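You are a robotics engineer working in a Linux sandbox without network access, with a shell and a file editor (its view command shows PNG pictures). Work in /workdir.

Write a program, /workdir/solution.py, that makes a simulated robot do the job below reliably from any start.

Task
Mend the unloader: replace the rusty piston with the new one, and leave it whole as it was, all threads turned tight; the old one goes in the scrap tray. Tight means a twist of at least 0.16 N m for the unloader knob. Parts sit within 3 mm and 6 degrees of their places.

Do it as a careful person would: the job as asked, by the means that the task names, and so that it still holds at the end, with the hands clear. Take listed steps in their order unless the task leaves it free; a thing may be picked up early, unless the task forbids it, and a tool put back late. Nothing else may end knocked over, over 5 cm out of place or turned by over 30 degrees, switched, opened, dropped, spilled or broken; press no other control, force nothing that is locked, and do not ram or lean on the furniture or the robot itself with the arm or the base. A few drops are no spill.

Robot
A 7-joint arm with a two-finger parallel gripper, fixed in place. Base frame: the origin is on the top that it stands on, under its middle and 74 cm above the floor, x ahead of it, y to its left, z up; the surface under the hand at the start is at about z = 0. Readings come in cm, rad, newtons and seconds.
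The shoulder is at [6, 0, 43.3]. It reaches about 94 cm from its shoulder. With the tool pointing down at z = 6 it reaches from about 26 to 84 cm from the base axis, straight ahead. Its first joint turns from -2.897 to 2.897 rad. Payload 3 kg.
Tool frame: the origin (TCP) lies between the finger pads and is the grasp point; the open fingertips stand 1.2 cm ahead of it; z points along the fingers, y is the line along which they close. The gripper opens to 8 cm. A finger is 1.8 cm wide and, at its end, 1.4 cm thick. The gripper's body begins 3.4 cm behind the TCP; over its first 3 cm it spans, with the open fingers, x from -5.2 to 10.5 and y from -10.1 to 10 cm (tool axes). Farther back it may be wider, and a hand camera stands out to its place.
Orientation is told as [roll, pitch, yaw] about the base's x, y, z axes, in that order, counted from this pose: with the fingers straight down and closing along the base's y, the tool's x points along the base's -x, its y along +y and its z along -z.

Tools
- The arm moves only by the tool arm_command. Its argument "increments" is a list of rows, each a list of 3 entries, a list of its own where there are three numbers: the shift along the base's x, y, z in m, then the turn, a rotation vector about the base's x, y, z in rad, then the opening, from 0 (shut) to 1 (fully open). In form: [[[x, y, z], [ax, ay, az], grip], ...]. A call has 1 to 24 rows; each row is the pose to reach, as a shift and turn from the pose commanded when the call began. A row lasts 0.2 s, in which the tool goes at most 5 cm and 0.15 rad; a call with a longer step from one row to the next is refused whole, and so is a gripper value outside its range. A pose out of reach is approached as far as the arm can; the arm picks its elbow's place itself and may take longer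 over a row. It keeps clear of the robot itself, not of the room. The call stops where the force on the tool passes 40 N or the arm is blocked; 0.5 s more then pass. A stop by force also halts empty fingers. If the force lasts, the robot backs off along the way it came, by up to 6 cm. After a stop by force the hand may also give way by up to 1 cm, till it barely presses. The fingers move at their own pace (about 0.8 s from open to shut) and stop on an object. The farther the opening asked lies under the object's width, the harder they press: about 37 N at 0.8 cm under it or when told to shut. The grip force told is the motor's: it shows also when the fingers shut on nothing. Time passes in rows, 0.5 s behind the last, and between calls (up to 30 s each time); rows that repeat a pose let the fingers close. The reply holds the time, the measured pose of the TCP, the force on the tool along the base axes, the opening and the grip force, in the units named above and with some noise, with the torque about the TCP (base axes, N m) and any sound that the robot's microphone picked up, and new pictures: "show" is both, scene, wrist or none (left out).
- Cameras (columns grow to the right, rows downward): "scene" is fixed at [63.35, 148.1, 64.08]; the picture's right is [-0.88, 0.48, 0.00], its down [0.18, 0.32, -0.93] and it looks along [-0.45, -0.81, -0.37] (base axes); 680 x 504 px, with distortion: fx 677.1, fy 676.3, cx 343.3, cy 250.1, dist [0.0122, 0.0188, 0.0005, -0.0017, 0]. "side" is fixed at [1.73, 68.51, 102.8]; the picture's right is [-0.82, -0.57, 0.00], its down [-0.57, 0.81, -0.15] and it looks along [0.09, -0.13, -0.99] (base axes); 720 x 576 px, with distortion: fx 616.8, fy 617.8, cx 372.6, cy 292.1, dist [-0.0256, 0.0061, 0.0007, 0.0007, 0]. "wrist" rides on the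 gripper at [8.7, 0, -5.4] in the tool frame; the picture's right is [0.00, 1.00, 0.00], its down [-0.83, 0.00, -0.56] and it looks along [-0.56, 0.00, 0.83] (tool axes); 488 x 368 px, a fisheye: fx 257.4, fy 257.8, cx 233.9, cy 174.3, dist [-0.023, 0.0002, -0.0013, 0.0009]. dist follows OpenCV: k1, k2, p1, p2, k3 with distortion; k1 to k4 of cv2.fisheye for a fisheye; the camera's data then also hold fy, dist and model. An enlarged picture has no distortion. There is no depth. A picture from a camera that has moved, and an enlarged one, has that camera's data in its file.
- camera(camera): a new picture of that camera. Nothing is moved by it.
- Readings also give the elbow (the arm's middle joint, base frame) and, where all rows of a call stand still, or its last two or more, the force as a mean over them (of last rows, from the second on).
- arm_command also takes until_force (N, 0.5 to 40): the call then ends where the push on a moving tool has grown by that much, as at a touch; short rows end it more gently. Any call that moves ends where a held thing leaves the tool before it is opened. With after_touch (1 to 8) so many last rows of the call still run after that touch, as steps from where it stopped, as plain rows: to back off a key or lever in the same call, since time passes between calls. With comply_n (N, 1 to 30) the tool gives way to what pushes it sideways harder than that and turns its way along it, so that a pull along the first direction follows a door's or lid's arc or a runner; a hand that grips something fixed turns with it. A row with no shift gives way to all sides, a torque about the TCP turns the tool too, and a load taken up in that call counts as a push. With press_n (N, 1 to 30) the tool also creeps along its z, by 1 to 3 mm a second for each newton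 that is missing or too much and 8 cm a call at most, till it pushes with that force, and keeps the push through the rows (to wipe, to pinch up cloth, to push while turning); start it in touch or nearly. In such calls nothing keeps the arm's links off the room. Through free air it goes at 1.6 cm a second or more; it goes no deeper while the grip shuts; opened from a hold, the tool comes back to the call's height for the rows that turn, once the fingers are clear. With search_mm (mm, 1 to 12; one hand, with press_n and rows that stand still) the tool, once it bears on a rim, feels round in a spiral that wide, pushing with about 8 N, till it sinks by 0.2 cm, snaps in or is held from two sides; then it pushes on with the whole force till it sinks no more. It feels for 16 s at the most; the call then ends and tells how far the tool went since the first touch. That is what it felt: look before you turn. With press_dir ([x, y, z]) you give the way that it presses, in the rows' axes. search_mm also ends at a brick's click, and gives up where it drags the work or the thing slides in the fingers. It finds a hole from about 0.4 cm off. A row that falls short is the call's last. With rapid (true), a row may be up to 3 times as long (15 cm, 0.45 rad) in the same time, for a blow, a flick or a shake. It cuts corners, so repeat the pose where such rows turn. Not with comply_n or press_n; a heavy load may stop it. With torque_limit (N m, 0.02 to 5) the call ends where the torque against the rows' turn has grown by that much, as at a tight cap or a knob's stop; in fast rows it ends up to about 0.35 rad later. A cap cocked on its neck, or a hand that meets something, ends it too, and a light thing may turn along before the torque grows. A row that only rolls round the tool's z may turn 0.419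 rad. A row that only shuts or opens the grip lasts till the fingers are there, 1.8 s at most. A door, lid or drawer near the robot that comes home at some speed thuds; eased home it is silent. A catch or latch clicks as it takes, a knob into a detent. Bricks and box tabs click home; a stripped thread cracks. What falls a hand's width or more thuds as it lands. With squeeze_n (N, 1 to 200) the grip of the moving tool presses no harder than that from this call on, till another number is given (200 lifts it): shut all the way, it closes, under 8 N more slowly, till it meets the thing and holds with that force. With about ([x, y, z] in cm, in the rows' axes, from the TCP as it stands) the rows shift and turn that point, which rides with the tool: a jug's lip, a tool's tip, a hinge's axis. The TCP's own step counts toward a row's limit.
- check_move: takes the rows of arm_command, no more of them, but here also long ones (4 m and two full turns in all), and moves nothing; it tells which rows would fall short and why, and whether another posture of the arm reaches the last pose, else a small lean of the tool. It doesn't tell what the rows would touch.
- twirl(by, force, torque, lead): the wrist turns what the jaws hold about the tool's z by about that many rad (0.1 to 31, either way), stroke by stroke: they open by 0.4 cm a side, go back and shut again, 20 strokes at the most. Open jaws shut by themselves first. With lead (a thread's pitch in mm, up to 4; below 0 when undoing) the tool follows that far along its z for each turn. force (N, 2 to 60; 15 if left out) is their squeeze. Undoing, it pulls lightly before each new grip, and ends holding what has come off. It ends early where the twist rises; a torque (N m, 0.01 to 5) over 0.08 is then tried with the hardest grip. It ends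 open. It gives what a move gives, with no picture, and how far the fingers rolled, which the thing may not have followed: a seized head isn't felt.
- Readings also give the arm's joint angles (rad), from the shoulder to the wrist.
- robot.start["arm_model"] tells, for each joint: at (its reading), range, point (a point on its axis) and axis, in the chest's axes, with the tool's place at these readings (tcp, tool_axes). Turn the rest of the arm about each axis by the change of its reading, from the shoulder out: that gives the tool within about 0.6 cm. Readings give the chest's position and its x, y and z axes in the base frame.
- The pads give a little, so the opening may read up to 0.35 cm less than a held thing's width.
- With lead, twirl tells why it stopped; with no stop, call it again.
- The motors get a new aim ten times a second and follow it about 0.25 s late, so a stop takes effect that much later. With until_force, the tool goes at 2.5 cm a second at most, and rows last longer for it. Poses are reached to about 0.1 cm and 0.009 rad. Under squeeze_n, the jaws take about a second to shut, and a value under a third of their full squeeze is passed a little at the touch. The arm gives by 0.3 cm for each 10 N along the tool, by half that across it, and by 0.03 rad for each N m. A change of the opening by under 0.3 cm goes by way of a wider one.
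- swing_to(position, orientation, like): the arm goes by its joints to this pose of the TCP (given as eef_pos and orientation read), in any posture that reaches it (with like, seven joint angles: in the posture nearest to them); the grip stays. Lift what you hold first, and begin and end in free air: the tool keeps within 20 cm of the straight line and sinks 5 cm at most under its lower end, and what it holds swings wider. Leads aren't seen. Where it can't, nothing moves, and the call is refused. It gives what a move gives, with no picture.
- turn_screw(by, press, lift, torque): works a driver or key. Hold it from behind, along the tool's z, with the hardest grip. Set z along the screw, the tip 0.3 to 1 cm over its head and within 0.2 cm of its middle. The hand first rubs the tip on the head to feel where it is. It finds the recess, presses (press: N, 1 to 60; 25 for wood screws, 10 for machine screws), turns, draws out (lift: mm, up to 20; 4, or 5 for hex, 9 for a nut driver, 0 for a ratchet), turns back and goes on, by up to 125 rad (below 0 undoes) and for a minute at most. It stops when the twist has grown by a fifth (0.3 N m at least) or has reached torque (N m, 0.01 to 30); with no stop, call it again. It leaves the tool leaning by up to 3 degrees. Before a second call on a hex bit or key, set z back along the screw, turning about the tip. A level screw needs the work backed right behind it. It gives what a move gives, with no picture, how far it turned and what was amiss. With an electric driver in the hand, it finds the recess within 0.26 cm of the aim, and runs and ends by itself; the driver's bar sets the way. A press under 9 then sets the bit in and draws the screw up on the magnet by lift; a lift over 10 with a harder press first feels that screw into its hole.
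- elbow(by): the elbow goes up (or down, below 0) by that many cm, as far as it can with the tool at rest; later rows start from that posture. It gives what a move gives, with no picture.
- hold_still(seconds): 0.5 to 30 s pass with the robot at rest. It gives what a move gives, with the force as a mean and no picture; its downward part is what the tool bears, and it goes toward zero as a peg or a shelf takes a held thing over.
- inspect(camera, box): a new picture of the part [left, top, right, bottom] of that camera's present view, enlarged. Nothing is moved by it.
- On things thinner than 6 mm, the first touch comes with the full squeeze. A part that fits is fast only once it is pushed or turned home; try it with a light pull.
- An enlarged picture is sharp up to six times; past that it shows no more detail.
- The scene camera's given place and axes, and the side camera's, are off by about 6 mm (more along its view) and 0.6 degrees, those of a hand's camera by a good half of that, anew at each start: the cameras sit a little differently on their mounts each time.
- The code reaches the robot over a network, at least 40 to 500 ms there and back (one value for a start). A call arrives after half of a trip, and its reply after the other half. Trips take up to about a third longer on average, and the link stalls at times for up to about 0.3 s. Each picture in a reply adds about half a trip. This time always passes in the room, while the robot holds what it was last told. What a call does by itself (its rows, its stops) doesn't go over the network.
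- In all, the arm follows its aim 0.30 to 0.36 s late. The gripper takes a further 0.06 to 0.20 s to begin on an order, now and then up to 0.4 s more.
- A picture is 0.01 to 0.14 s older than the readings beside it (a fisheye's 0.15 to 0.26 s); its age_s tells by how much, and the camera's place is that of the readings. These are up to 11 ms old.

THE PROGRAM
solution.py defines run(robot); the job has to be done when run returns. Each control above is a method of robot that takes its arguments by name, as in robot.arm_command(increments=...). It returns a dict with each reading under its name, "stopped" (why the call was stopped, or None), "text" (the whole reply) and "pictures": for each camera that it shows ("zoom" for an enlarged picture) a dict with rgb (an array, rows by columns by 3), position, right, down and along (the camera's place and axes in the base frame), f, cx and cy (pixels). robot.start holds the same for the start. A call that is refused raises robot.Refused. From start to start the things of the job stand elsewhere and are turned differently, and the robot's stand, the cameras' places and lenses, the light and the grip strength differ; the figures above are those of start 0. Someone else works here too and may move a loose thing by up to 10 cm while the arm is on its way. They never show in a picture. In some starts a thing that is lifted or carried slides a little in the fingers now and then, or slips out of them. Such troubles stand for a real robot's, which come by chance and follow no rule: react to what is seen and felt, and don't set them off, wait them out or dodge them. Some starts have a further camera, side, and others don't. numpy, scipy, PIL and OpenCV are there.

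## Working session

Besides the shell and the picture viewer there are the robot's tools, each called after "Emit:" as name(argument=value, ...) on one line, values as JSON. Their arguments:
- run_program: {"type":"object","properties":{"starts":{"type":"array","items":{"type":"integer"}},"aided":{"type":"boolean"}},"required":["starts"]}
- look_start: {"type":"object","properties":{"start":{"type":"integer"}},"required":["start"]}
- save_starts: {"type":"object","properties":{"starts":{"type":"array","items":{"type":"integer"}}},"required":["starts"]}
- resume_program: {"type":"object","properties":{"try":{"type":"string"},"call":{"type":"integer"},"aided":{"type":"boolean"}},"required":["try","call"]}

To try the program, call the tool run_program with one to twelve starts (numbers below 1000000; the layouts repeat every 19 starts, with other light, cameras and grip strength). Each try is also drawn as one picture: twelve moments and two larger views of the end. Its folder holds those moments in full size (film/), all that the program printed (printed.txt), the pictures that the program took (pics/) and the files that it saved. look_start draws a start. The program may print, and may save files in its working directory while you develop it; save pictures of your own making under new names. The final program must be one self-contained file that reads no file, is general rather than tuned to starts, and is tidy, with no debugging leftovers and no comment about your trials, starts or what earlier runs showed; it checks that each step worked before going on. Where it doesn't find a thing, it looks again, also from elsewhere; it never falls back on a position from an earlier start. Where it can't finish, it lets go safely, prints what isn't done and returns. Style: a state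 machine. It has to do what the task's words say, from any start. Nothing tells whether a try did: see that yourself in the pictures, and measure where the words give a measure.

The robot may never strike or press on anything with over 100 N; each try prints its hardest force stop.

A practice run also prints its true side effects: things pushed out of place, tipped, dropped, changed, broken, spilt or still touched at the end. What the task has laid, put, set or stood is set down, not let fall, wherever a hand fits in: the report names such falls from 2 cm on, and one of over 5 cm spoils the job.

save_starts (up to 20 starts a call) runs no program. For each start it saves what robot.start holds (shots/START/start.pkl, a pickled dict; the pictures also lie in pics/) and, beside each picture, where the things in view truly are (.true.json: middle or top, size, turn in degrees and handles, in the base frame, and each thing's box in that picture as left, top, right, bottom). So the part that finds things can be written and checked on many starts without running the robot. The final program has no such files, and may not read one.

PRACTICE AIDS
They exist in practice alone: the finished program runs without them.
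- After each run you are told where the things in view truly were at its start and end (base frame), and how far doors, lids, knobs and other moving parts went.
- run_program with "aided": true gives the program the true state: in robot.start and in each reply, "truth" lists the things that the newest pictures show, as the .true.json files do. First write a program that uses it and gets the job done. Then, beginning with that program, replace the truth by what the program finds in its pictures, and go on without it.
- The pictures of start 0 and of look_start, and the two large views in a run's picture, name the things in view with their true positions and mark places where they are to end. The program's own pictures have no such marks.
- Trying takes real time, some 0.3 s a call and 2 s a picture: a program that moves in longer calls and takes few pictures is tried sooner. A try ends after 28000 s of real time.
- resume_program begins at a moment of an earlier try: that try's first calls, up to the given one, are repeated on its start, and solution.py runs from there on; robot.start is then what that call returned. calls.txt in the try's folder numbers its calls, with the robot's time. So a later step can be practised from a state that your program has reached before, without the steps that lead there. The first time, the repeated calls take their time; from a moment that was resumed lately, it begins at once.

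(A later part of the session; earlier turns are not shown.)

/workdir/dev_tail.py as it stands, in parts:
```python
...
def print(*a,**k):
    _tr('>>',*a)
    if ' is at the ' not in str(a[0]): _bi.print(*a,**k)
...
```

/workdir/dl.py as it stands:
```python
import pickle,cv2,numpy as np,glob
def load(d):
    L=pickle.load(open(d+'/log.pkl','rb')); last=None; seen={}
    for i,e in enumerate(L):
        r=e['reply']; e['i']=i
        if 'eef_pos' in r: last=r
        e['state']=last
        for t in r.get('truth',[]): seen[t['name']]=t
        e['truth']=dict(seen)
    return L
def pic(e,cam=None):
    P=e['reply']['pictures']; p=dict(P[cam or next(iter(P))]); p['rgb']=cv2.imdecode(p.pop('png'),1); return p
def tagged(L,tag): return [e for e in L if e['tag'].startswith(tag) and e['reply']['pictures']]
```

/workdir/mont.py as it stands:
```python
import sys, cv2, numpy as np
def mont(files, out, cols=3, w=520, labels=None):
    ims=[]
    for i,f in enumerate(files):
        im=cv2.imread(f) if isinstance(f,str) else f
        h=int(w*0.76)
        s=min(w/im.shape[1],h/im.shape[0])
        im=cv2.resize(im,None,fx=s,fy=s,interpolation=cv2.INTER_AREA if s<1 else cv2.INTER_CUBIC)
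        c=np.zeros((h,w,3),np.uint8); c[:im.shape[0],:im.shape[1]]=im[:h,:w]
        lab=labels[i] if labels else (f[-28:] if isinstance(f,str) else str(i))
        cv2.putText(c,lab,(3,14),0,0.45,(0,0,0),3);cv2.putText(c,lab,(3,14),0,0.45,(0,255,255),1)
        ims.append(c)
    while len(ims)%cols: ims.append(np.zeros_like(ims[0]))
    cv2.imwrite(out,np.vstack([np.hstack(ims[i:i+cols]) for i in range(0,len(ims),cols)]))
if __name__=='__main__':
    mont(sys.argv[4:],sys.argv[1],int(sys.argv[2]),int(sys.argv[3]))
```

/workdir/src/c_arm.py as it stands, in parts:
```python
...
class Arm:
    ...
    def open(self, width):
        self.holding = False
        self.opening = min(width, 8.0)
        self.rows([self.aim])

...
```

```bash
cd /workdir && cat dev_tail.py lg.py sm.py mk.sh dv.py x1.py t11.py t16.py
```

```text
# ================= dev harness (not part of the final program)
import pickle as _pk, time as _time, traceback as _tb, builtins as _bi
_T=open('trace.txt','w')
def _tr(*a): _bi.print(*a,file=_T,flush=True)
def print(*a,**k):
    _tr('>>',*a)
    if ' is at the ' not in str(a[0]): _bi.print(*a,**k)
class _Log:
    def __init__(s,robot):
        s.robot=robot; s.start=robot.start; s.Refused=robot.Refused; s.log=[]; s.tag=''; s.truth={}; s.t=0; s.hook=None; s.add('start',{},robot.start)
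    def add(s,name,k,r):
        e={a:b for a,b in r.items() if a not in('pictures',)}
        e['pictures']={c:{**{a:b for a,b in p.items() if a!='rgb'},'png':cv2.imencode('.jpg',p['rgb'],[1,97,cv2.IMWRITE_JPEG_SAMPLING_FACTOR,cv2.IMWRITE_JPEG_SAMPLING_FACTOR_444])[1]} for c,p in (r.get('pictures') or {}).items()}
        for t in r.get('truth',[]): s.truth[t['name']]=t
        s.t=r.get('t',s.t)
        s.log.append(dict(name=name,args=k,tag=s.tag,reply=e))
    def __getattr__(s,name):
        def f(**k):
            if s.hook: k=s.hook(name,k) or k
            r=getattr(s.robot,name)(**k); s.add(name,k,r); return r
        return f
_N={'knob':'unloader knob','spring':'unloader spring'}
def run(robot):
    if 'wrist' not in (robot.start.get('pictures') or {}):
        _c=robot.camera(camera='wrist'); robot.start['pictures']=_c['pictures']; robot.start['truth']=_c.get('truth',[])
    L=_Log(robot); job=Job(L); np.set_printoptions(precision=2,suppress=True); L.job=job
    def tru(part):
        t=L.truth.get(_N.get(part.name,part.name)); return t and '%s tilt %s yaw %s'%(t['centre'],t['tilt'],t['yaw'])
    def show(p): return p and '%s ax%s s%.2f'%(p.centre,p.axis,p.score)
    def wrapm(name,state):
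        f=getattr(job,name)
        def g(*a,**k):
            old=L.tag; L.tag=name+(' '+job.part.name if job.steps else '')
            if state: _tr('[%d t%.0f] %s'%(len(L.log),L.t,L.tag))
            try: r=f(*a,**k)
            finally: L.tag=old
            if name in('confirm','examine'): _tr('     ',len(L.log)-1,name,r,show(a[0].pose),'| true',tru(a[0]) or '')
            if name=='sightings': _tr('     ',len(L.log)-1,'sightings',[show(p) for p in r])
            if name=='is_bare' and not r: _tr('      not bare',a)
            if name=='review_hold':
                t=L.truth.get(_N.get(job.hold.part.name,job.hold.part.name))
                _tr('      hold',job.hold.centre,job.hold.axis,'| true',t and ((t['centre']-job.arm.hand[:3])@axes_of(job.arm.hand),t['tilt']) or '')
            if name=='survey': _tr('      K',job.axis,job.arm.shift,'%.2f'%job.knob.pose.score,tru(job.knob) or '',[f and round(f.score,2) for f in(job.bench.plate,job.bench.tray,job.bench.leaflet)])
            return r
        g.__name__=name; setattr(job,name,g)
    for n in 'find_unloader survey locate unscrew pick_up lift put_on_bench put_in_tray insert tighten check_knob finish recover'.split(): wrapm(n,True)
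    for n in 'confirm examine sightings review_hold search is_bare'.split(): wrapm(n,False)
    try:
        if 'DEV' in globals(): DEV(L,job)
        job.run()
    except Exception: print('CRASH',_tb.format_exc(limit=-4))
    finally: _pk.dump(L.log,open('log.pkl','wb'))
import sys,pickle,numpy as np
L=pickle.load(open(sys.argv[1]+'/log.pkl','rb'))
a,b=(int(sys.argv[2]),int(sys.argv[3])) if len(sys.argv)>2 else (0,999)
for i,e in enumerate(L):
    r=e['reply']
    if not a<=i<=b or 'eef_pos' not in r: continue
    ar={k:v for k,v in e['args'].items() if k!='increments'}
    ex=[l for l in r['text'].split('\n') if not l.startswith(('t:','eef','orie','ft_f','mean f','torque','grip_','joint','elbow','chest','stops so','hardest'))]
    print(i,e['name'][:5],ar or '',r['t'],r['eef_pos'],round(r['orientation'][2],2),'w',r['grip_width'],r['grip_force'],'q',np.round(r['joint angles'],1).tolist(),' | '.join(ex)[:200])
import sys,glob,re,pickle
for d in sorted(glob.glob('runs/'+sys.argv[1]+'*'),key=lambda d:int(d.split('start')[1])):
    T=open(d+'/trace.txt').read().split('\n'); L=pickle.load(open(d+'/log.pkl','rb'))
    print('==',d,'calls',len(L),'searchmm',[e['tag'][7:] for e in L if 'search_mm' in e['args']],'swings',sum(e['name']=='swing_to' for e in L)-5,
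      'heard',[(i,l[7:]) for i,e in enumerate(L) for l in e['reply'].get('text','').split('\n') if l.startswith('heard')])
    for l in T:
        if re.search(r'>>(?!.* is at the )|False|examine|not bare|recover',l) and 'done: the new' not in l: print('  ',l.strip()[:170])
#!/bin/bash
# mk.sh final | dev [extra.py]
cd /workdir
if [ "$1" = final ]; then cat src/*.py > solution.py; else cat src/*.py dev_tail.py $2 > solution.py; fi
python -c "import ast;ast.parse(open('solution.py').read())" && wc -l solution.py
import sys,time
from dl import *
from mont import mont
import os
SRC=[f for f in sorted(glob.glob('/workdir/src/*.py'))]
for f in SRC: exec(compile(open(f).read(),f,'exec'))
RUNS=sorted(glob.glob('runs/012*'))+sorted(glob.glob('runs/011*'))
def toolR(e): return Rotation.from_euler('xyz',e['state']['orientation']).as_matrix()@TOOL_DOWN
def P(e,shift=np.zeros(3),cast=np.zeros(3),cam=None):
    d=pic(e,cam); p=Picture(d,toolR(e),shift,cast); p.rgb=d['rgb']; return p
def tr(e,n): return np.array(e['truth'][n]['centre'],float)
def draw(p,shape,pose,up=1,im=None):
    if im is None: im=cv2.resize(p.rgb[...,::-1].copy(),None,fx=up,fy=up,interpolation=cv2.INTER_CUBIC)
    pts,ac,c,pl=shape.edges(pose.centre[None],pose.axis[None],p.eye,0.03)
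    for u,a,b in zip(p.project(pts[0]),c[0,:,0],pl[0,:,0]):
        if a>0.05 or b>0.04: cv2.circle(im,tuple((((u+.5)*up-.5)*16).astype(int)),20,(255,255,0) if a>0.05 else (255,0,255),-1,16,4)
    return im
import re
def runcal(d):
    L=load(d); cast=Picture(pic(L[0],'wrist')).wood_cast()
    f=d+'/trace.txt' if os.path.exists(d+'/trace.txt') else d+'/printed.txt'
    m=re.search(r'K \[(.*?)\] \[(.*?)\]',open(f).read())
    return L,cast,np.array(m.group(2).split(),float),np.array(m.group(1).split(),float)
np.set_printoptions(precision=2,suppress=True,linewidth=200)
def DEV(L,job):
    arm=job.arm
    def ang():
        L.camera(camera='wrist'); t=L.truth['unloader knob']; return {k:v for k,v in t.items() if k in('turn','turn_deg','yaw','centre')}
    def tq():
        v=[]
        for _ in range(5): arm.rest(); v.append(arm.reply['torque'][2])
        return np.round(np.median(v),3),np.round(np.std(v),3)
    print(L.truth.get('unloader knob'))
    arm.shut(25); print('shut',arm.reply['grip_force'],tq(),ang()); y0=arm.hand[5]
    for i in range(8):
        arm.go(arm.aim-[0,0,0,0,0,0.05],hold=2); print('25N',round(np.degrees(y0-arm.hand[5]),1),tq(),ang())
    arm.open(5.4); arm.shut(200); print('shut',arm.reply['grip_force'],tq(),ang())
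    for i in range(16):
        arm.go(arm.aim-[0,0,0,0,0,0.05],hold=2); print('max',round(np.degrees(y0-arm.hand[5]),1),tq(),ang(),[l for l in arm.reply['text'].split('\n') if 'heard' in l])
    for i in range(12):
        arm.go(arm.aim+[0,0,0,0,0,0.08],hold=2); print('back',round(np.degrees(y0-arm.hand[5]),1),tq(),ang())
    job.run=lambda:None
from dv import *
L=load(sys.argv[1]); tag=sys.argv[2]
es=tagged(L,tag)
mont([pic(e)['rgb'][...,::-1].copy() for e in es][:int(sys.argv[3]) if len(sys.argv)>3 else 24],'v/m.png',6,320,[str(e['i'])+e['tag'] for e in es])
from dl import *
import sys
for d in sorted(glob.glob(sys.argv[1]+'*')):
    L=load(d); es=[e for e in L if e['tag'].startswith('tighten') and 'eef_pos' in e['reply']]
    if not es: continue
    print(d, 'strokes',[ (round(e['reply']['torque'][2],2),round(e['reply']['ft_force'][2]),e['reply']['grip_force']) for e in es if 'torque_limit' in e['args']])
    k=max(i for i,e in enumerate(es) if 'torque_limit' in e['args'])
    for e in es[k:]:
        r=e['reply']; kn=e['truth'].get('unloader knob',{})
        if r['grip_force']>3: print('   ',e['i'],e['name'][:5],r['eef_pos'][2],r['orientation'][2],'tq',r['torque'],'F',r['ft_force'],r['grip_force'],(r['stopped'] or '')[:60],[l for l in r['text'].split('\n') if 'heard' in l or 'mean' in l])
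```

View /workdir/runs/017_start27/film.png

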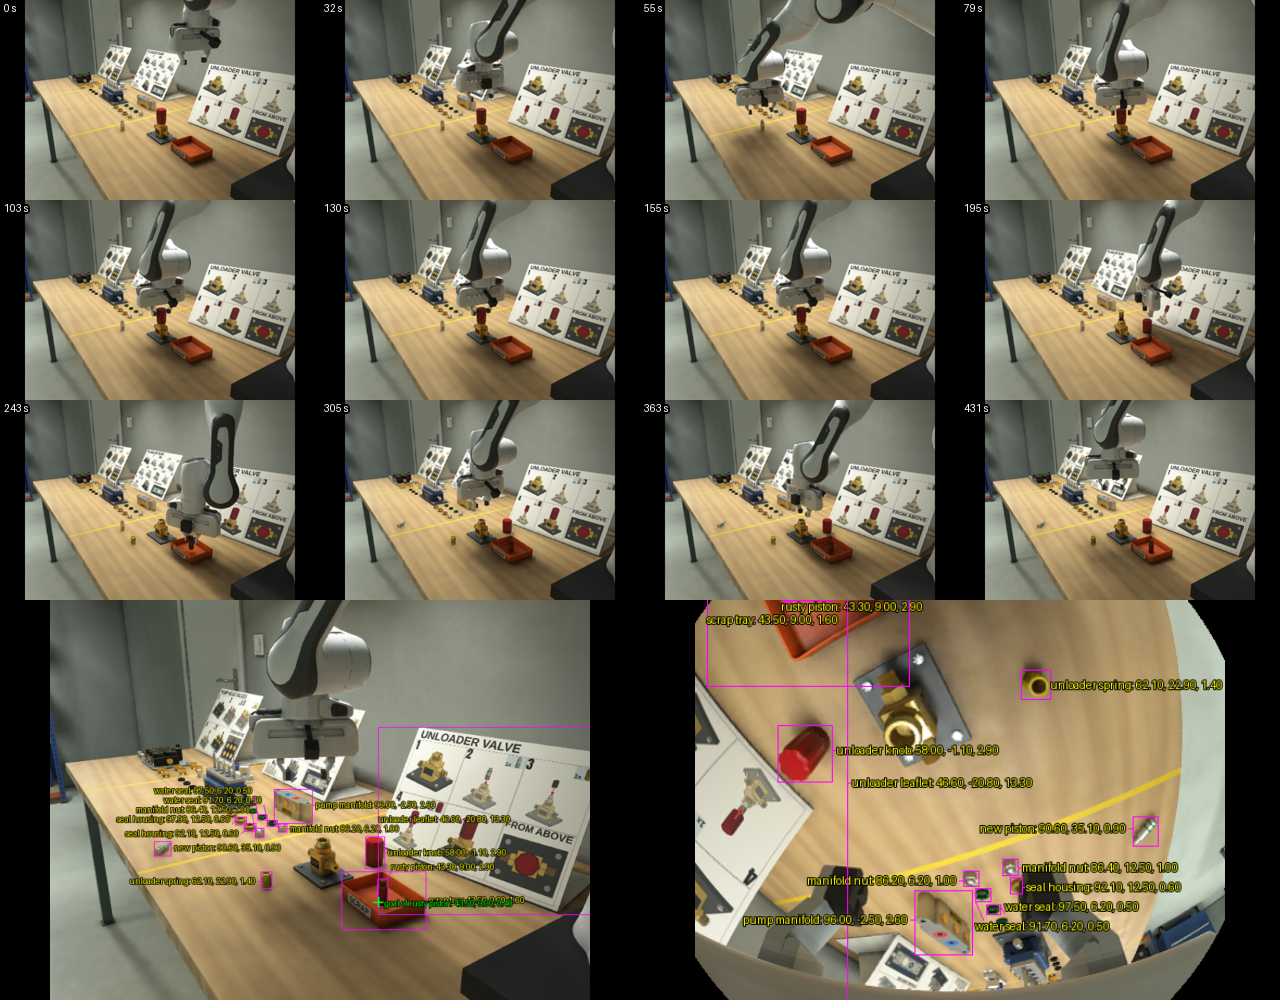

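```bash
cd /workdir && cat runs/017_start27/printed.txt; python lg.py runs/017_start2 140 290 | cut -c1-220
```

```text
insert: the part left the fingers
stopped, as the new piston was not found; not done: new piston to the unloader, spring to the unloader, knob to the unloader, tightening the knob
140 arm_c  242.1 [15.88, -44.95, 16.66] 0.59 w 6.21 0.1 q [-1.5, 0.3, 0.2, 2.5, -0.1, 0.3, -1.8] 
142 arm_c  244.4 [15.84, -45.03, 16.66] 0.59 w 4.22 0.1 q [-1.5, 0.3, 0.2, 2.5, -0.1, 0.3, -1.8] 
143 arm_c  246.0 [15.9, -44.94, 16.73] 0.59 w 4.22 0.1 q [-1.5, 0.3, 0.2, 2.5, -0.1, 0.3, -1.8] 
144 arm_c {'until_force': 6} 249.2 [16.03, -44.9, 11.28] 0.59 w 4.22 0.1 q [-1.5, 0.5, 0.1, 2.5, -0.2, 0.2, -1.8] 
145 arm_c  250.8 [16.01, -44.91, 11.29] 0.59 w 4.22 0.0 q [-1.5, 0.5, 0.1, 2.5, -0.2, 0.2, -1.8] 
146 arm_c  252.3 [16.07, -44.98, 11.16] 0.59 w 4.22 0.0 q [-1.5, 0.5, 0.1, 2.5, -0.2, 0.2, -1.8] 
147 arm_c {'squeeze_n': 15} 255.0 [16.06, -45.0, 11.09] 0.59 w 2.06 14.9 q [-1.5, 0.5, 0.1, 2.5, -0.2, 0.2, -1.8] 
148 arm_c {'until_force': 8} 257.5 [16.15, -45.1, 14.09] 0.59 w 2.06 15.4 q [-1.5, 0.4, 0.1, 2.5, -0.2, 0.3, -1.8] 
150 arm_c  260.9 [7.89, -57.05, 9.4] 0.65 w 0.0 20.4 q [-1.7, 0.7, 0.1, 2.1, -0.2, 0.4, -2.1] heard: thud | stopped in row 9: the held thing left the tool; the commanded pose is now the measured one
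151 hold_ {'seconds': 2.0} 263.8 [7.91, -57.04, 9.4] 0.65 w 0.0 20.1 q [-1.7, 0.7, 0.1, 2.1, -0.2, 0.4, -2.1] 
152 arm_c  265.4 [7.9, -57.04, 9.4] 0.65 w 4.01 0.0 q [-1.7, 0.7, 0.1, 2.1, -0.2, 0.4, -2.1] 
153 arm_c {'until_force': 15} 268.6 [7.92, -57.06, 14.86] 0.65 w 4.01 0.1 q [-1.7, 0.6, 0.1, 2.1, -0.2, 0.5, -2.1] 
154 arm_c  271.0 [7.82, -57.08, 24.01] 0.65 w 4.01 0.1 q [-1.7, 0.4, 0.2, 2.1, -0.1, 0.7, -2.1] 
157 arm_c  275.2 [9.55, -50.73, 11.1] 0.68 w 4.01 0.0 q [-1.6, 0.5, 0.1, 2.3, -0.2, 0.3, -2.0] 
159 arm_c  278.6 [9.74, -50.62, 10.81] -0.27 w 4.01 0.1 q [-1.4, 0.5, -0.1, 2.3, 0.1, 0.3, -1.3] 
161 arm_c  282.6 [9.75, -50.59, 10.98] -1.47 w 4.01 0.1 q [-1.2, 0.6, -0.3, 2.3, 0.5, 0.3, -0.4] 
163 arm_c  285.5 [9.74, -50.59, 10.98] -1.47 w 4.99 0.0 q [-1.2, 0.6, -0.3, 2.3, 0.5, 0.3, -0.4] 
164 arm_c  290.9 [9.62, -50.69, 6.94] 0.56 w 4.99 0.1 q [-1.9, 0.7, 0.3, 2.2, -0.0, 0.4, -2.2] 
165 arm_c {'until_force': 6} 294.1 [9.63, -50.6, 1.54] 0.56 w 4.99 0.0 q [-1.9, 0.9, 0.3, 2.1, -0.1, 0.3, -2.2] 
166 arm_c  295.7 [9.62, -50.6, 1.54] 0.56 w 4.99 0.0 q [-1.9, 0.9, 0.3, 2.1, -0.1, 0.3, -2.2] 
168 arm_c {'squeeze_n': 15} 298.8 [9.62, -50.59, 1.55] 0.56 w 2.8 13.4 q [-1.9, 0.8, 0.3, 2.1, -0.1, 0.3, -2.2] 
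169 arm_c {'until_force': 8} 300.9 [9.7, -50.53, 3.52] 0.56 w 2.8 13.1 q [-1.9, 0.8, 0.3, 2.2, -0.1, 0.4, -2.2] 
171 arm_c  306.6 [8.21, -56.96, 8.85] -0.07 w 2.8 13.1 q [-1.5, 0.7, -0.0, 2.1, 0.0, 0.4, -1.5] 
174 arm_c  309.5 [8.25, -56.81, 2.97] -0.07 w 2.8 13.4 q [-1.5, 0.8, -0.0, 2.0, 0.0, 0.3, -1.5] 
175 arm_c {'until_force': 3} 311.6 [8.09, -56.95, 1.54] -0.07 w 2.8 12.9 q [-1.5, 0.9, -0.0, 2.0, 0.0, 0.3, -1.5] stopped in row 6: the force on the tool changed by as much as was asked; the commanded pose now lies on th
176 arm_c  313.0 [8.09, -56.94, 1.53] -0.07 w 5.01 0.0 q [-1.5, 0.9, -0.0, 2.0, 0.0, 0.3, -1.5] 
177 arm_c  315.2 [8.23, -56.83, 7.05] -0.07 w 5.01 0.0 q [-1.5, 0.7, -0.0, 2.1, -0.0, 0.3, -1.5] 
178 arm_c  318.1 [8.07, -56.9, 23.97] -0.07 w 5.01 0.1 q [-1.5, 0.3, -0.0, 2.2, 0.0, 0.6, -1.5] 
181 arm_c  321.9 [7.78, -57.03, 11.0] -0.07 w 5.01 0.0 q [-1.5, 0.6, -0.0, 2.1, 0.0, 0.4, -1.5] 
183 arm_c  325.5 [7.82, -56.87, 11.01] 0.88 w 5.01 0.1 q [-1.7, 0.6, 0.2, 2.1, -0.2, 0.4, -2.3] 
185 arm_c  330.5 [7.8, -56.93, 10.97] -1.03 w 5.01 0.1 q [-1.3, 0.7, -0.2, 2.1, 0.3, 0.4, -0.7] 
187 arm_c  334.4 [7.81, -56.93, 10.97] -1.03 w 4.2 0.0 q [-1.3, 0.7, -0.2, 2.1, 0.3, 0.4, -0.7] 
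188 arm_c  337.6 [8.02, -56.6, 7.26] -1.62 w 4.2 0.1 q [-1.7, 0.8, 0.3, 2.2, 0.6, -0.5, -0.6] 
189 arm_c {'until_force': 6} 340.8 [7.85, -56.7, 1.64] -1.62 w 4.2 0.2 q [-1.7, 1.0, 0.3, 2.1, 0.5, -0.5, -0.6] 
190 arm_c  342.5 [7.85, -56.68, 1.63] -1.62 w 4.2 0.0 q [-1.7, 1.0, 0.3, 2.1, 0.5, -0.5, -0.6] 
192 arm_c {'squeeze_n': 15} 345.7 [7.85, -56.68, 1.63] -1.62 w 1.98 15.5 q [-1.7, 1.0, 0.3, 2.1, 0.5, -0.5, -0.6] 
193 arm_c {'until_force': 8} 347.9 [7.85, -56.68, 3.48] -1.62 w 1.98 15.1 q [-1.7, 1.0, 0.3, 2.1, 0.6, -0.5, -0.6] 
195 arm_c  352.7 [8.23, -57.44, 9.28] -1.26 w 1.98 15.3 q [-1.2, 1.2, -0.4, 1.2, 0.2, 1.6, -0.3] 
197 arm_c  355.9 [13.89, -59.36, 9.2] -1.87 w 1.98 15.4 q [-1.3, 1.2, -0.3, 1.1, 0.5, 1.7, 0.1] 
199 arm_c  362.3 [28.78, -32.67, 9.17] 0.48 w 1.98 15.1 q [-0.4, 0.6, -0.3, 2.4, -0.8, 0.7, -0.4] 
201 arm_c  365.1 [34.66, -34.78, 9.31] 0.57 w 1.98 15.6 q [-0.3, 0.7, -0.3, 2.2, -0.8, 0.8, -0.5] 
203 arm_c  367.9 [28.46, -26.72, 9.45] 0.58 w 1.98 15.4 q [-0.3, 0.5, -0.3, 2.5, -0.9, 0.7, -0.3] 
205 arm_c  370.5 [34.26, -28.72, 9.37] 0.66 w 1.98 15.3 q [-0.2, 0.6, -0.3, 2.4, -0.9, 0.8, -0.4] 
207 arm_c  374.4 [38.01, -38.73, 9.28] 1.77 w 1.98 15.9 q [-0.3, 0.7, -0.4, 2.3, -2.5, 0.4, 0.1] 
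209 arm_c  378.5 [36.6, -52.8, 9.24] 0.41 w 1.98 15.5 q [-0.6, 0.9, -0.3, 1.7, -0.6, 0.9, -0.8] 
211 arm_c  381.5 [24.02, -52.3, 9.21] -0.28 w 0.01 19.8 q [-0.8, 0.9, -0.3, 1.7, -0.3, 1.2, -0.6] stopped in row 8: the held thing left the tool; the commanded pose is now the measured one
212 hold_ {'seconds': 2.0} 384.4 [24.2, -52.25, 9.2] -0.28 w 0.01 19.5 q [-0.8, 0.9, -0.3, 1.7, -0.3, 1.2, -0.6] 
213 arm_c  386.0 [24.2, -52.25, 9.19] -0.28 w 4.0 0.1 q [-0.8, 0.9, -0.3, 1.7, -0.3, 1.2, -0.6] 
214 arm_c {'until_force': 15} 389.2 [24.24, -52.26, 14.64] -0.28 w 4.0 0.0 q [-0.7, 0.8, -0.4, 1.7, -0.3, 1.2, -0.6] 
215 arm_c  392.8 [24.22, -52.2, 24.0] -0.25 w 4.0 0.1 q [-1.0, 0.3, -0.3, 2.2, 0.1, 0.6, -1.1] 
218 arm_c  396.8 [16.36, -47.85, 14.89] -0.13 w 4.0 0.0 q [-1.1, 0.4, -0.2, 2.4, 0.2, 0.3, -1.4] 
220 arm_c  401.8 [16.47, -47.88, 11.68] 1.54 w 4.0 0.1 q [-1.5, 0.5, 0.1, 2.4, -0.2, 0.3, -2.8] 
222 arm_c  407.7 [16.33, -47.88, 14.75] -1.04 w 4.0 0.1 q [-0.9, 0.4, -0.4, 2.4, 0.4, 0.4, -0.6] 
223 arm_c  411.9 [16.35, -47.93, 14.72] -2.76 w 4.0 0.0 q [-0.6, 0.5, -0.7, 2.4, 0.8, 0.5, 0.8] 
225 arm_c  418.1 [24.14, -52.16, 24.07] -1.21 w 4.0 0.1 q [-0.6, 0.4, -0.6, 2.2, 0.3, 0.7, -0.3] 
228 arm_c  422.5 [15.75, -48.5, 11.67] -1.58 w 4.0 0.1 q [-0.8, 0.6, -0.4, 2.3, 0.7, 0.4, -0.3] 
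230 arm_c  427.1 [15.8, -48.61, 14.86] -0.15 w 4.0 0.1 q [-1.1, 0.4, -0.3, 2.4, 0.3, 0.4, -1.4] 
232 arm_c  433.1 [15.82, -48.5, 14.76] -2.53 w 4.0 0.1 q [-0.6, 0.6, -0.7, 2.3, 0.8, 0.5, 0.6] 
234 arm_c  439.8 [21.67, -51.19, 24.02] -0.29 w 4.0 0.0 q [-0.7, 0.3, -0.5, 2.3, 0.3, 0.6, -1.2] 
235 arm_c  442.7 [24.16, -52.22, 23.91] 0.7 w 4.0 0.1 q [-0.9, 0.3, -0.3, 2.2, 0.2, 0.6, -2.1] 
240 arm_c  448.7 [36.28, -52.32, 11.03] 0.67 w 4.0 0.1 q [-0.8, 0.7, -0.2, 2.0, 0.3, 0.5, -1.9] 
242 arm_c  452.2 [36.46, -52.27, 11.05] 1.62 w 4.0 0.0 q [-1.0, 0.7, -0.0, 2.0, 0.0, 0.5, -2.7] 
244 arm_c  457.3 [36.45, -52.29, 10.98] -0.29 w 4.0 0.2 q [-0.6, 0.8, -0.4, 1.9, 0.5, 0.5, -1.1] 
246 arm_c  460.6 [36.44, -52.27, 11.08] -0.29 w 4.2 0.1 q [-0.6, 0.8, -0.4, 1.9, 0.5, 0.5, -1.1] 
247 arm_c  464.0 [36.76, -52.2, 7.32] 0.15 w 4.2 0.1 q [-0.3, 1.2, -0.6, 1.5, -0.1, 1.1, -0.9] 
248 arm_c {'until_force': 6} 467.2 [36.69, -52.18, 1.89] 0.15 w 4.2 0.0 q [-0.4, 1.3, -0.6, 1.4, -0.0, 1.0, -0.9] 
249 arm_c  468.9 [36.66, -52.2, 1.9] 0.15 w 4.2 0.1 q [-0.4, 1.3, -0.6, 1.4, -0.0, 1.0, -0.9] 
250 arm_c  470.5 [36.43, -52.23, 1.8] 0.15 w 4.2 0.0 q [-0.4, 1.3, -0.6, 1.4, -0.0, 1.0, -0.9] 
252 arm_c {'squeeze_n': 15} 473.2 [36.43, -52.22, 1.8] 0.15 w 1.98 15.8 q [-0.4, 1.3, -0.6, 1.4, -0.0, 1.0, -0.9] 
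253 arm_c {'until_force': 8} 475.4 [36.47, -52.21, 3.85] 0.15 w 1.98 16.2 q [-0.4, 1.2, -0.6, 1.5, -0.0, 1.0, -0.9] 
255 arm_c  479.0 [22.68, -56.25, 9.19] 0.22 w 0.0 0.0 q [-1.0, 0.7, -0.2, 2.0, 0.3, 0.4, -1.7] stopped in row 11: the held thing left the tool; the commanded pose is now the measured one
256 hold_ {'seconds': 2.0} 481.8 [23.1, -56.11, 9.08] 0.23 w 0.0 0.0 q [-1.0, 0.7, -0.2, 2.0, 0.3, 0.4, -1.7] 
257 arm_c  483.4 [23.1, -56.11, 9.08] 0.23 w 4.0 0.0 q [-1.0, 0.7, -0.2, 2.0, 0.3, 0.4, -1.7] 
258 arm_c {'until_force': 15} 486.7 [22.99, -56.21, 14.69] 0.23 w 4.0 0.1 q [-1.0, 0.6, -0.3, 2.1, 0.3, 0.5, -1.7] 
259 arm_c  489.3 [23.02, -56.2, 23.9] 0.43 w 4.0 0.1 q [-1.0, 0.4, -0.3, 2.1, 0.2, 0.7, -1.8] 
263 arm_c  494.6 [37.27, -52.46, 10.86] 0.43 w 4.0 0.0 q [-0.8, 0.7, -0.2, 1.9, 0.3, 0.5, -1.6] 
265 arm_c  498.2 [37.12, -52.68, 10.79] 1.38 w 4.0 0.2 q [-1.0, 0.7, -0.0, 1.9, -0.0, 0.5, -2.4] 
267 arm_c  503.4 [37.05, -52.67, 10.86] -0.53 w 4.0 0.1 q [-0.7, 0.8, -0.3, 1.9, 0.5, 0.5, -0.8] 
269 arm_c  506.6 [37.05, -52.67, 10.86] -0.52 w 4.2 0.0 q [-0.7, 0.8, -0.3, 1.9, 0.5, 0.5, -0.8] 
270 arm_c  510.0 [37.1, -52.5, 7.24] -0.09 w 4.2 0.0 q [-0.5, 1.2, -0.5, 1.3, -0.0, 1.3, -0.8] 
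271 arm_c {'until_force': 6} 513.2 [37.14, -52.5, 1.73] -0.09 w 4.2 0.0 q [-0.5, 1.3, -0.5, 1.2, -0.0, 1.3, -0.7] 
272 arm_c  514.8 [37.16, -52.5, 1.75] -0.09 w 4.2 0.0 q [-0.5, 1.3, -0.5, 1.2, -0.0, 1.3, -0.7] 
273 arm_c  516.4 [37.04, -52.64, 1.82] -0.09 w 4.2 0.0 q [-0.5, 1.3, -0.5, 1.2, -0.0, 1.3, -0.7] 
274 arm_c  517.9 [36.85, -52.76, 1.97] -0.11 w 4.2 0.0 q [-0.5, 1.3, -0.5, 1.2, -0.0, 1.3, -0.7] 
276 arm_c {'squeeze_n': 15} 520.9 [36.89, -52.74, 1.97] -0.11 w 1.98 13.1 q [-0.5, 1.3, -0.5, 1.2, -0.0, 1.3, -0.7] 
277 arm_c {'until_force': 8} 523.0 [36.81, -52.72, 3.91] -0.11 w 1.98 12.6 q [-0.5, 1.3, -0.5, 1.3, -0.0, 1.3, -0.7] 
279 arm_c  526.2 [28.84, -55.14, 9.43] 0.02 w 0.0 20.4 q [-0.7, 0.9, -0.5, 1.8, 0.1, 0.7, -1.1] stopped in row 8: the held thing left the tool; the commanded pose is now the measured one
280 hold_ {'seconds': 2.0} 529.1 [29.1, -55.06, 9.37] 0.02 w 0.0 20.3 q [-0.7, 0.9, -0.5, 1.8, 0.0, 0.7, -1.1] 
281 arm_c  530.8 [29.1, -55.06, 9.36] 0.02 w 4.02 0.0 q [-0.7, 0.9, -0.5, 1.8, 0.0, 0.7, -1.1] 
282 arm_c {'until_force': 15} 534.0 [29.11, -55.07, 14.8] 0.02 w 4.02 0.1 q [-0.6, 0.7, -0.5, 1.9, 0.0, 0.8, -1.1] 
283 arm_c  536.8 [29.08, -55.04, 23.99] 0.06 w 4.02 0.0 q [-0.8, 0.4, -0.4, 2.0, 0.2, 0.7, -1.4] 
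286 arm_c  541.2 [37.15, -52.86, 10.91] -0.05 w 4.02 0.0 q [-0.7, 0.8, -0.3, 1.9, 0.4, 0.5, -1.2] 
288 arm_c  544.7 [37.09, -52.84, 10.96] 0.9 w 4.02 0.0 q [-0.9, 0.7, -0.1, 1.9, 0.1, 0.5, -2.0] 
290 arm_c  549.9 [37.13, -52.87, 10.89] -1.0 w 4.02 0.1 q [-0.6, 0.8, -0.4, 1.9, 0.6, 0.6, -0.4] 
```

```bash
cd /workdir && cat > t23.py <<'E'
from dv import *
L=load(sys.argv[1]); idx=[int(a) for a in sys.argv[2:]]
es=[e for e in L if e['i'] in idx and e['reply']['pictures']]
mont([pic(e)['rgb'][...,::-1].copy() for e in es],'v/m.png',4,400,[str(e['i'])+e['tag'] for e in es])
for e in es: print(e['i'],e['state']['eef_pos'],e['state']['orientation'],{k:(v['centre'],v['tilt']) for k,v in e['truth'].items() if 'spring' in k or 'new' in k})
E
python t23.py runs/017_start2 149 191 194 196 198 200 206 208 210 251 254 275 278 299 302 305; sed -n '/280 t526/,$p' runs/017_start2/trace.txt | head -30
```

```text
149 [16.15, -45.1, 14.09] [0.0, 0.0, 0.592] {'new piston': ([23.1, -55.1, 2.5], 0), 'unloader spring': ([16.1, -45.1, 13.6], 0)}
191 [7.85, -56.68, 1.63] [0.0, -0.482, -1.621] {'new piston': ([23.1, -55.1, 2.5], 0), 'unloader spring': ([7.7, -56.9, 1.0], 90)}
194 [7.85, -56.68, 3.48] [0.0, -0.482, -1.621] {'new piston': ([23.1, -55.1, 2.5], 0), 'unloader spring': ([7.8, -56.9, 2.9], 90)}
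196 [8.23, -57.44, 9.28] [0.005, 0.799, -1.26] {'new piston': ([23.1, -55.1, 2.5], 0), 'unloader spring': ([8.1, -56.9, 8.9], 17)}
198 [13.89, -59.36, 9.2] [0.003, 0.799, -1.874] {'new piston': ([23.1, -55.1, 2.5], 0), 'unloader spring': ([14.1, -58.9, 8.8], 17)}
200 [28.78, -32.67, 9.17] [0.0, 0.8, 0.485] {'new piston': ([23.1, -55.1, 2.5], 0), 'unloader spring': ([28.3, -32.9, 8.7], 17)}
206 [34.26, -28.72, 9.37] [-0.002, 0.799, 0.661] {'new piston': ([23.1, -55.1, 2.5], 0), 'unloader spring': ([33.9, -29.1, 8.9], 17)}
208 [38.01, -38.73, 9.28] [0.0, 0.801, 1.771] {'new piston': ([23.1, -55.1, 2.5], 0), 'unloader spring': ([38.1, -39.2, 8.9], 16)}
210 [36.6, -52.8, 9.24] [-0.005, 0.803, 0.409] {'new piston': ([23.1, -55.1, 2.5], 0), 'unloader spring': ([36.1, -53.0, 8.8], 16)}
251 [36.43, -52.23, 1.8] [0.0, 0.797, 0.154] {'new piston': ([23.1, -55.1, 2.5], 0), 'unloader spring': ([36.2, -52.3, 1.0], 90)}
254 [36.47, -52.21, 3.85] [0.0, 0.797, 0.155] {'new piston': ([23.1, -55.1, 2.5], 0), 'unloader spring': ([36.2, -52.3, 3.0], 90)}
275 [36.85, -52.76, 1.97] [-0.011, 0.796, -0.112] {'new piston': ([23.1, -55.1, 2.5], 0), 'unloader spring': ([36.6, -52.8, 1.0], 90)}
278 [36.81, -52.72, 3.91] [-0.01, 0.796, -0.11] {'new piston': ([23.1, -55.1, 2.5], 0), 'unloader spring': ([36.5, -52.7, 3.0], 90)}
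299 [36.93, -52.98, 1.9] [-0.003, 0.803, -0.11] {'new piston': ([23.1, -55.1, 2.5], 0), 'unloader spring': ([36.7, -53.0, 1.0], 90)}
302 [37.14, -53.03, 3.87] [0.004, 0.801, -0.105] {'new piston': ([23.1, -55.1, 2.5], 0), 'unloader spring': ([36.9, -53.0, 3.0], 90)}
305 [13.31, -59.14, 8.97] [-0.004, -0.515, 0.276] {'new piston': ([23.1, -55.1, 2.5], 0), 'unloader spring': ([14.1, -58.9, 8.5], 165)}
[280 t526] recover spring
[283 t534] locate spring
      285 sightings ['[ 36.83 -53.     1.  ] ax[-0.99  0.1   0.  ] s0.86']
      285 confirm False [ 36.83 -53.     1.  ] ax[-0.99  0.1   0.  ] s0.86 | true [36.7, -53.0, 1.0] tilt 90 yaw -96.0
      291 examine True [ 36.82 -52.96   1.08] ax[ 0.99 -0.11  0.02] s0.73 | true [36.7, -53.0, 1.0] tilt 90 yaw -96.0
[292 t550] pick_up spring
[301 t570] lift spring
      hold [-0.52  0.    0.65] [-0.68 -0.   -0.73] | true (array([-0.46,  0.  ,  0.78]), 90)
[303 t572] put_on_bench spring
      hold [-0.52  0.    0.65] [-0.68 -0.   -0.73] | true (array([-0.49,  0.02,  0.82]), 165)
[310 t585] locate spring
      311 confirm True [ 13.86 -59.01   1.4 ] ax[0. 0. 1.] s0.78 | true [14.2, -59.0, 1.6] tilt 168 yaw -89.0
>> the spring is at the bench
[312 t588] locate rusty piston
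      313 confirm True [ 16.03 -44.97   7.93] ax[0. 0. 1.] s0.59 | true [16.0, -45.0, 7.9] tilt 0 yaw 90.0
[314 t592] pick_up rusty piston
[320 t604] lift rusty piston
      hold [-0.01  0.    1.48] [ 0.  0. -1.] | true (array([ 0.07, -0.1 ,  5.75]), 0)
[322 t607] put_in_tray rusty piston
      hold [-0.01  0.    1.48] [ 0.  0. -1.] | true (array([0.11, 0.  , 1.5 ]), 0)
[329 t619] locate rusty piston
      329 confirm True [ 14.38 -28.24   2.9 ] ax[0. 0. 1.] s0.59 | true [14.3, -28.3, 2.9] tilt 0 yaw 94.0
>> the rusty piston is at the tray
[330 t619] locate new piston
      331 confirm True [ 23.15 -54.98   2.5 ] ax[0. 0. 1.] s0.65 | true [23.1, -55.1, 2.5] tilt 0 yaw 62.0
[332 t624] pick_up new piston
[341 t638] lift new piston
      hold [-0.06  0.    1.58] [-0.  0. -1.] | true (array([0.06, 0.  , 1.6 ]), 0)
[343 t641] insert new piston
      hold [-0.06  0.    1.58] [-0.  0. -1.] | true (array([0.08, 0.04, 1.56]), 0)
```

View /workdir/v/m.png

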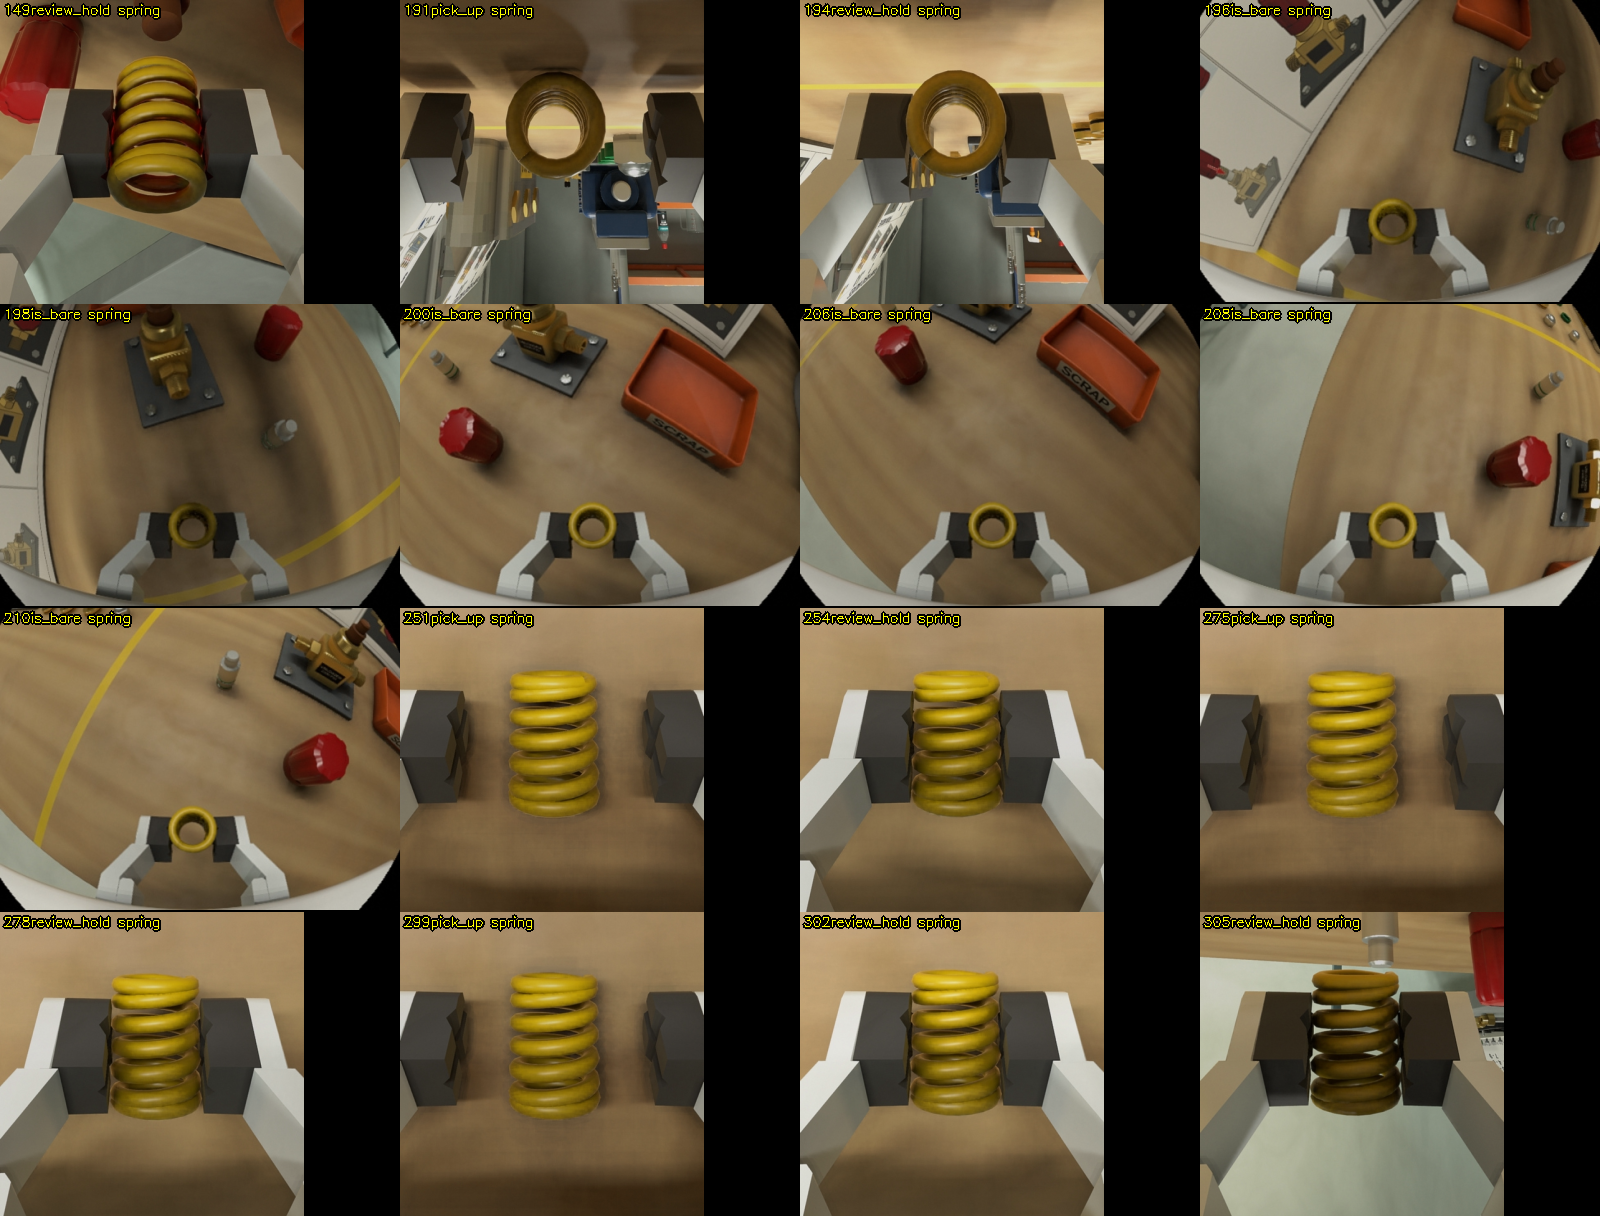

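```bash
cd /workdir && ls runs | tr '\n' ' ' && cat > t24.py <<'E'
import glob,pickle,os,numpy as np
for d in sorted(glob.glob('runs/*')):
    if not os.path.exists(d+'/log.pkl'): continue
    try: L=pickle.load(open(d+'/log.pkl','rb'))
    except Exception as ex: print(d,ex); continue
    for i,e in enumerate(L):
        r=e.get('reply',{})
        if 'left the tool' in str(r.get('text','')):
            prev=[x['reply'] for x in L[:i] if 'eef_pos' in x['reply']][-1]
            tag=e.get('tag','')
            name={'knob':'unloader knob','spring':'unloader spring'}.get(tag.split(' ',1)[-1],tag.split(' ',1)[-1])
            after=[t for x in L[i+1:] for t in x['reply'].get('truth',[]) if t['name']==name][:1]
            print(d,i,tag,'from',prev['eef_pos'],'F',prev['grip_force'],'stop',r['eef_pos'],r['stopped'][:18] if r['stopped'] else None,'of',len(e['args'].get('increments',[])),'ends',[(t['centre'],t['tilt']) for t in after])
E
python t24.py; grep -h "slid" runs/*/trace.txt | sort | uniq -c
```

```text
002_start3 003_start3 004_start3 005_start3 006_start3 007_start3 008_start0 008_start1 008_start12 008_start6 009_start0 010_start0 011_start0 011_start1 011_start12 011_start6 012_start21 012_start22 012_start23 012_start24 012_start26 012_start27 012_start28 012_start29 012_start30 012_start31 012_start32 012_start33 013_start0 013_start1 013_start12 013_start6 014_start0 014_start1 014_start12 014_start21 014_start23 014_start6 015_start23 016_start23 017_start12 017_start2 017_start27 017_start3 017_start31 017_start4 017_start5 017_start7 017_start8 runs/008_start1 108  from [49.87, 26.92, 12.67] F 21.7 stop [50.41, 24.99, 12.25] stopped in row 3:  of 3 ends []
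runs/012_start27 156  from [54.78, 23.86, 1.88] F 13.8 stop [54.91, 24.03, 15.0] stopped in row 11: of 11 ends []
runs/012_start31 96  from [50.04, 29.14, 18.03] F 0.0 stop [50.07, 29.19, 18.03] stopped in row 1:  of 3 ends []
runs/014_start12 166 lift rusty piston from [39.99, 15.97, 9.33] F 22.4 stop [40.0, 15.85, 13.1] stopped in row 9:  of 9 ends [([40.0, 16.0, 7.9], 0)]
runs/017_start2 150 put_on_bench spring from [16.15, -45.1, 14.09] F 15.4 stop [7.89, -57.05, 9.4] stopped in row 9:  of 9 ends [([9.6, -50.7, 1.0], 90)]
runs/017_start2 211 put_on_bench spring from [36.6, -52.8, 9.24] F 15.5 stop [24.02, -52.3, 9.21] stopped in row 8:  of 16 ends [([36.2, -52.3, 1.0], 90)]
runs/017_start2 255 put_on_bench spring from [36.47, -52.21, 3.85] F 16.2 stop [22.68, -56.25, 9.19] stopped in row 11: of 15 ends [([36.6, -52.8, 1.0], 90)]
runs/017_start2 279 put_on_bench spring from [36.81, -52.72, 3.91] F 12.6 stop [28.84, -55.14, 9.43] stopped in row 8:  of 15 ends [([36.7, -53.0, 1.0], 90)]
runs/017_start27 184 insert new piston from [75.24, 21.48, 5.98] F 23.0 stop [60.37, 11.06, 14.27] stopped in row 12: of 12 ends [([90.6, 35.1, 0.9], 90)]
      1 >> the spring has slid by 0.2 cm and 0.17 rad in the fingers
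```

```bash
cd /workdir && cat > t25.py <<'E'
import glob,pickle,sys,numpy as np
for d in sorted(glob.glob('runs/'+sys.argv[1]+'*')):
    L=pickle.load(open(d+'/log.pkl','rb'))
    for i,e in enumerate(L):
        if e['tag'].startswith('insert') and ('until_force' in e['args'] or 'search_mm' in e['args']):
            r=e['reply']
            ex=[l for l in r['text'].split('\n') if not l.startswith(('t:','eef','orie','ft_f','mean f','torque','grip_','joint','elbow','chest','stops so','hardest','stopped'))]
            print(d[5:],i,e['tag'][7:],'S' if 'search_mm' in e['args'] else ' ',r['eef_pos'],r['ft_force'],' '.join(ex)[:150])
E
python t25.py 017
```

```text
017_start12 189 new piston   [40.08, 16.05, 11.57] [-0.9, 0.5, -1.0] 
017_start12 190 new piston S [39.97, 16.03, 9.39] [2.1, -0.9, 0.5] the tool went since the first touch: [-0.08, 0.02, -0.03]
017_start12 213 spring   [39.96, 15.92, 12.38] [0.8, 0.0, 1.1] 
017_start12 214 spring S [39.88, 15.83, 10.95] [0.4, 0.4, 1.2] the tool went since the first touch: [-0.08, -0.01, -1.41]
017_start12 236 knob   [39.95, 15.94, 11.7] [-0.5, 1.3, -0.2] 
017_start2 348 new piston   [15.94, -44.91, 11.7] [0.7, 0.7, -0.1] 
017_start2 349 new piston S [16.04, -44.88, 9.47] [0.5, -1.7, 0.5] the tool went since the first touch: [0.08, 0.06, 0.0]
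017_start2 370 spring   [16.03, -44.93, 11.14] [0.4, -0.2, 0.4] 
017_start2 392 knob   [15.85, -44.93, 12.07] [0.2, 0.3, -0.5] 
017_start3 187 new piston   [11.05, -44.98, 9.35] [0.8, 0.7, 0.2] 
017_start3 208 spring   [11.0, -45.08, 11.11] [-0.5, -0.4, -0.6] 
017_start3 226 knob   [11.1, -45.05, 11.85] [-2.8, -2.1, -0.7] 
017_start31 187 new piston   [40.01, 16.0, 9.34] [-0.5, 0.7, 1.1] 
017_start31 206 spring   [40.1, 15.94, 11.12] [0.0, 0.0, 0.4] 
017_start31 225 knob   [40.08, 15.95, 11.79] [-3.7, 0.8, -0.9] 
017_start4 194 new piston   [41.8, 50.2, 9.33] [0.7, -1.3, 1.8] 
017_start4 213 spring   [41.83, 50.28, 11.08] [-0.8, -0.5, 0.2] 
017_start4 230 knob   [41.84, 50.17, 11.96] [-0.9, 0.4, -0.1] 
017_start5 191 new piston   [57.34, -20.58, 11.48] [-0.9, 1.8, -1.4] 
017_start5 192 new piston S [57.24, -20.51, 9.25] [0.1, -0.3, 0.8] the tool went since the first touch: [-0.07, 0.04, -0.05]
017_start5 209 spring   [57.37, -20.63, 11.0] [-0.3, -0.3, 0.7] 
017_start5 230 knob   [57.32, -20.69, 11.89] [-0.3, 0.1, -0.1] 
017_start7 181 new piston   [41.78, 50.16, 11.53] [-2.3, 0.4, -0.1] 
017_start7 182 new piston S [41.77, 50.22, 9.36] [-4.3, -5.1, 12.0] the tool went since the first touch: [-0.05, 0.03, -0.06]
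017_start7 201 spring   [41.68, 50.29, 10.97] [0.9, -0.6, 1.2] 
017_start7 221 knob   [41.78, 50.22, 11.86] [-3.1, -0.5, -0.2] 
017_start8 202 new piston   [60.0, 10.92, 11.55] [-0.3, 0.4, -0.8] 
017_start8 203 new piston S [60.01, 10.94, 9.34] [-1.8, 3.4, 7.4] the tool went since the first touch: [-0.01, 0.0, -0.03]
017_start8 224 spring   [60.13, 10.97, 10.98] [0.2, -0.6, 1.1] 
017_start8 246 knob   [60.16, 10.93, 11.64] [-3.5, -2.3, -0.6] 
```

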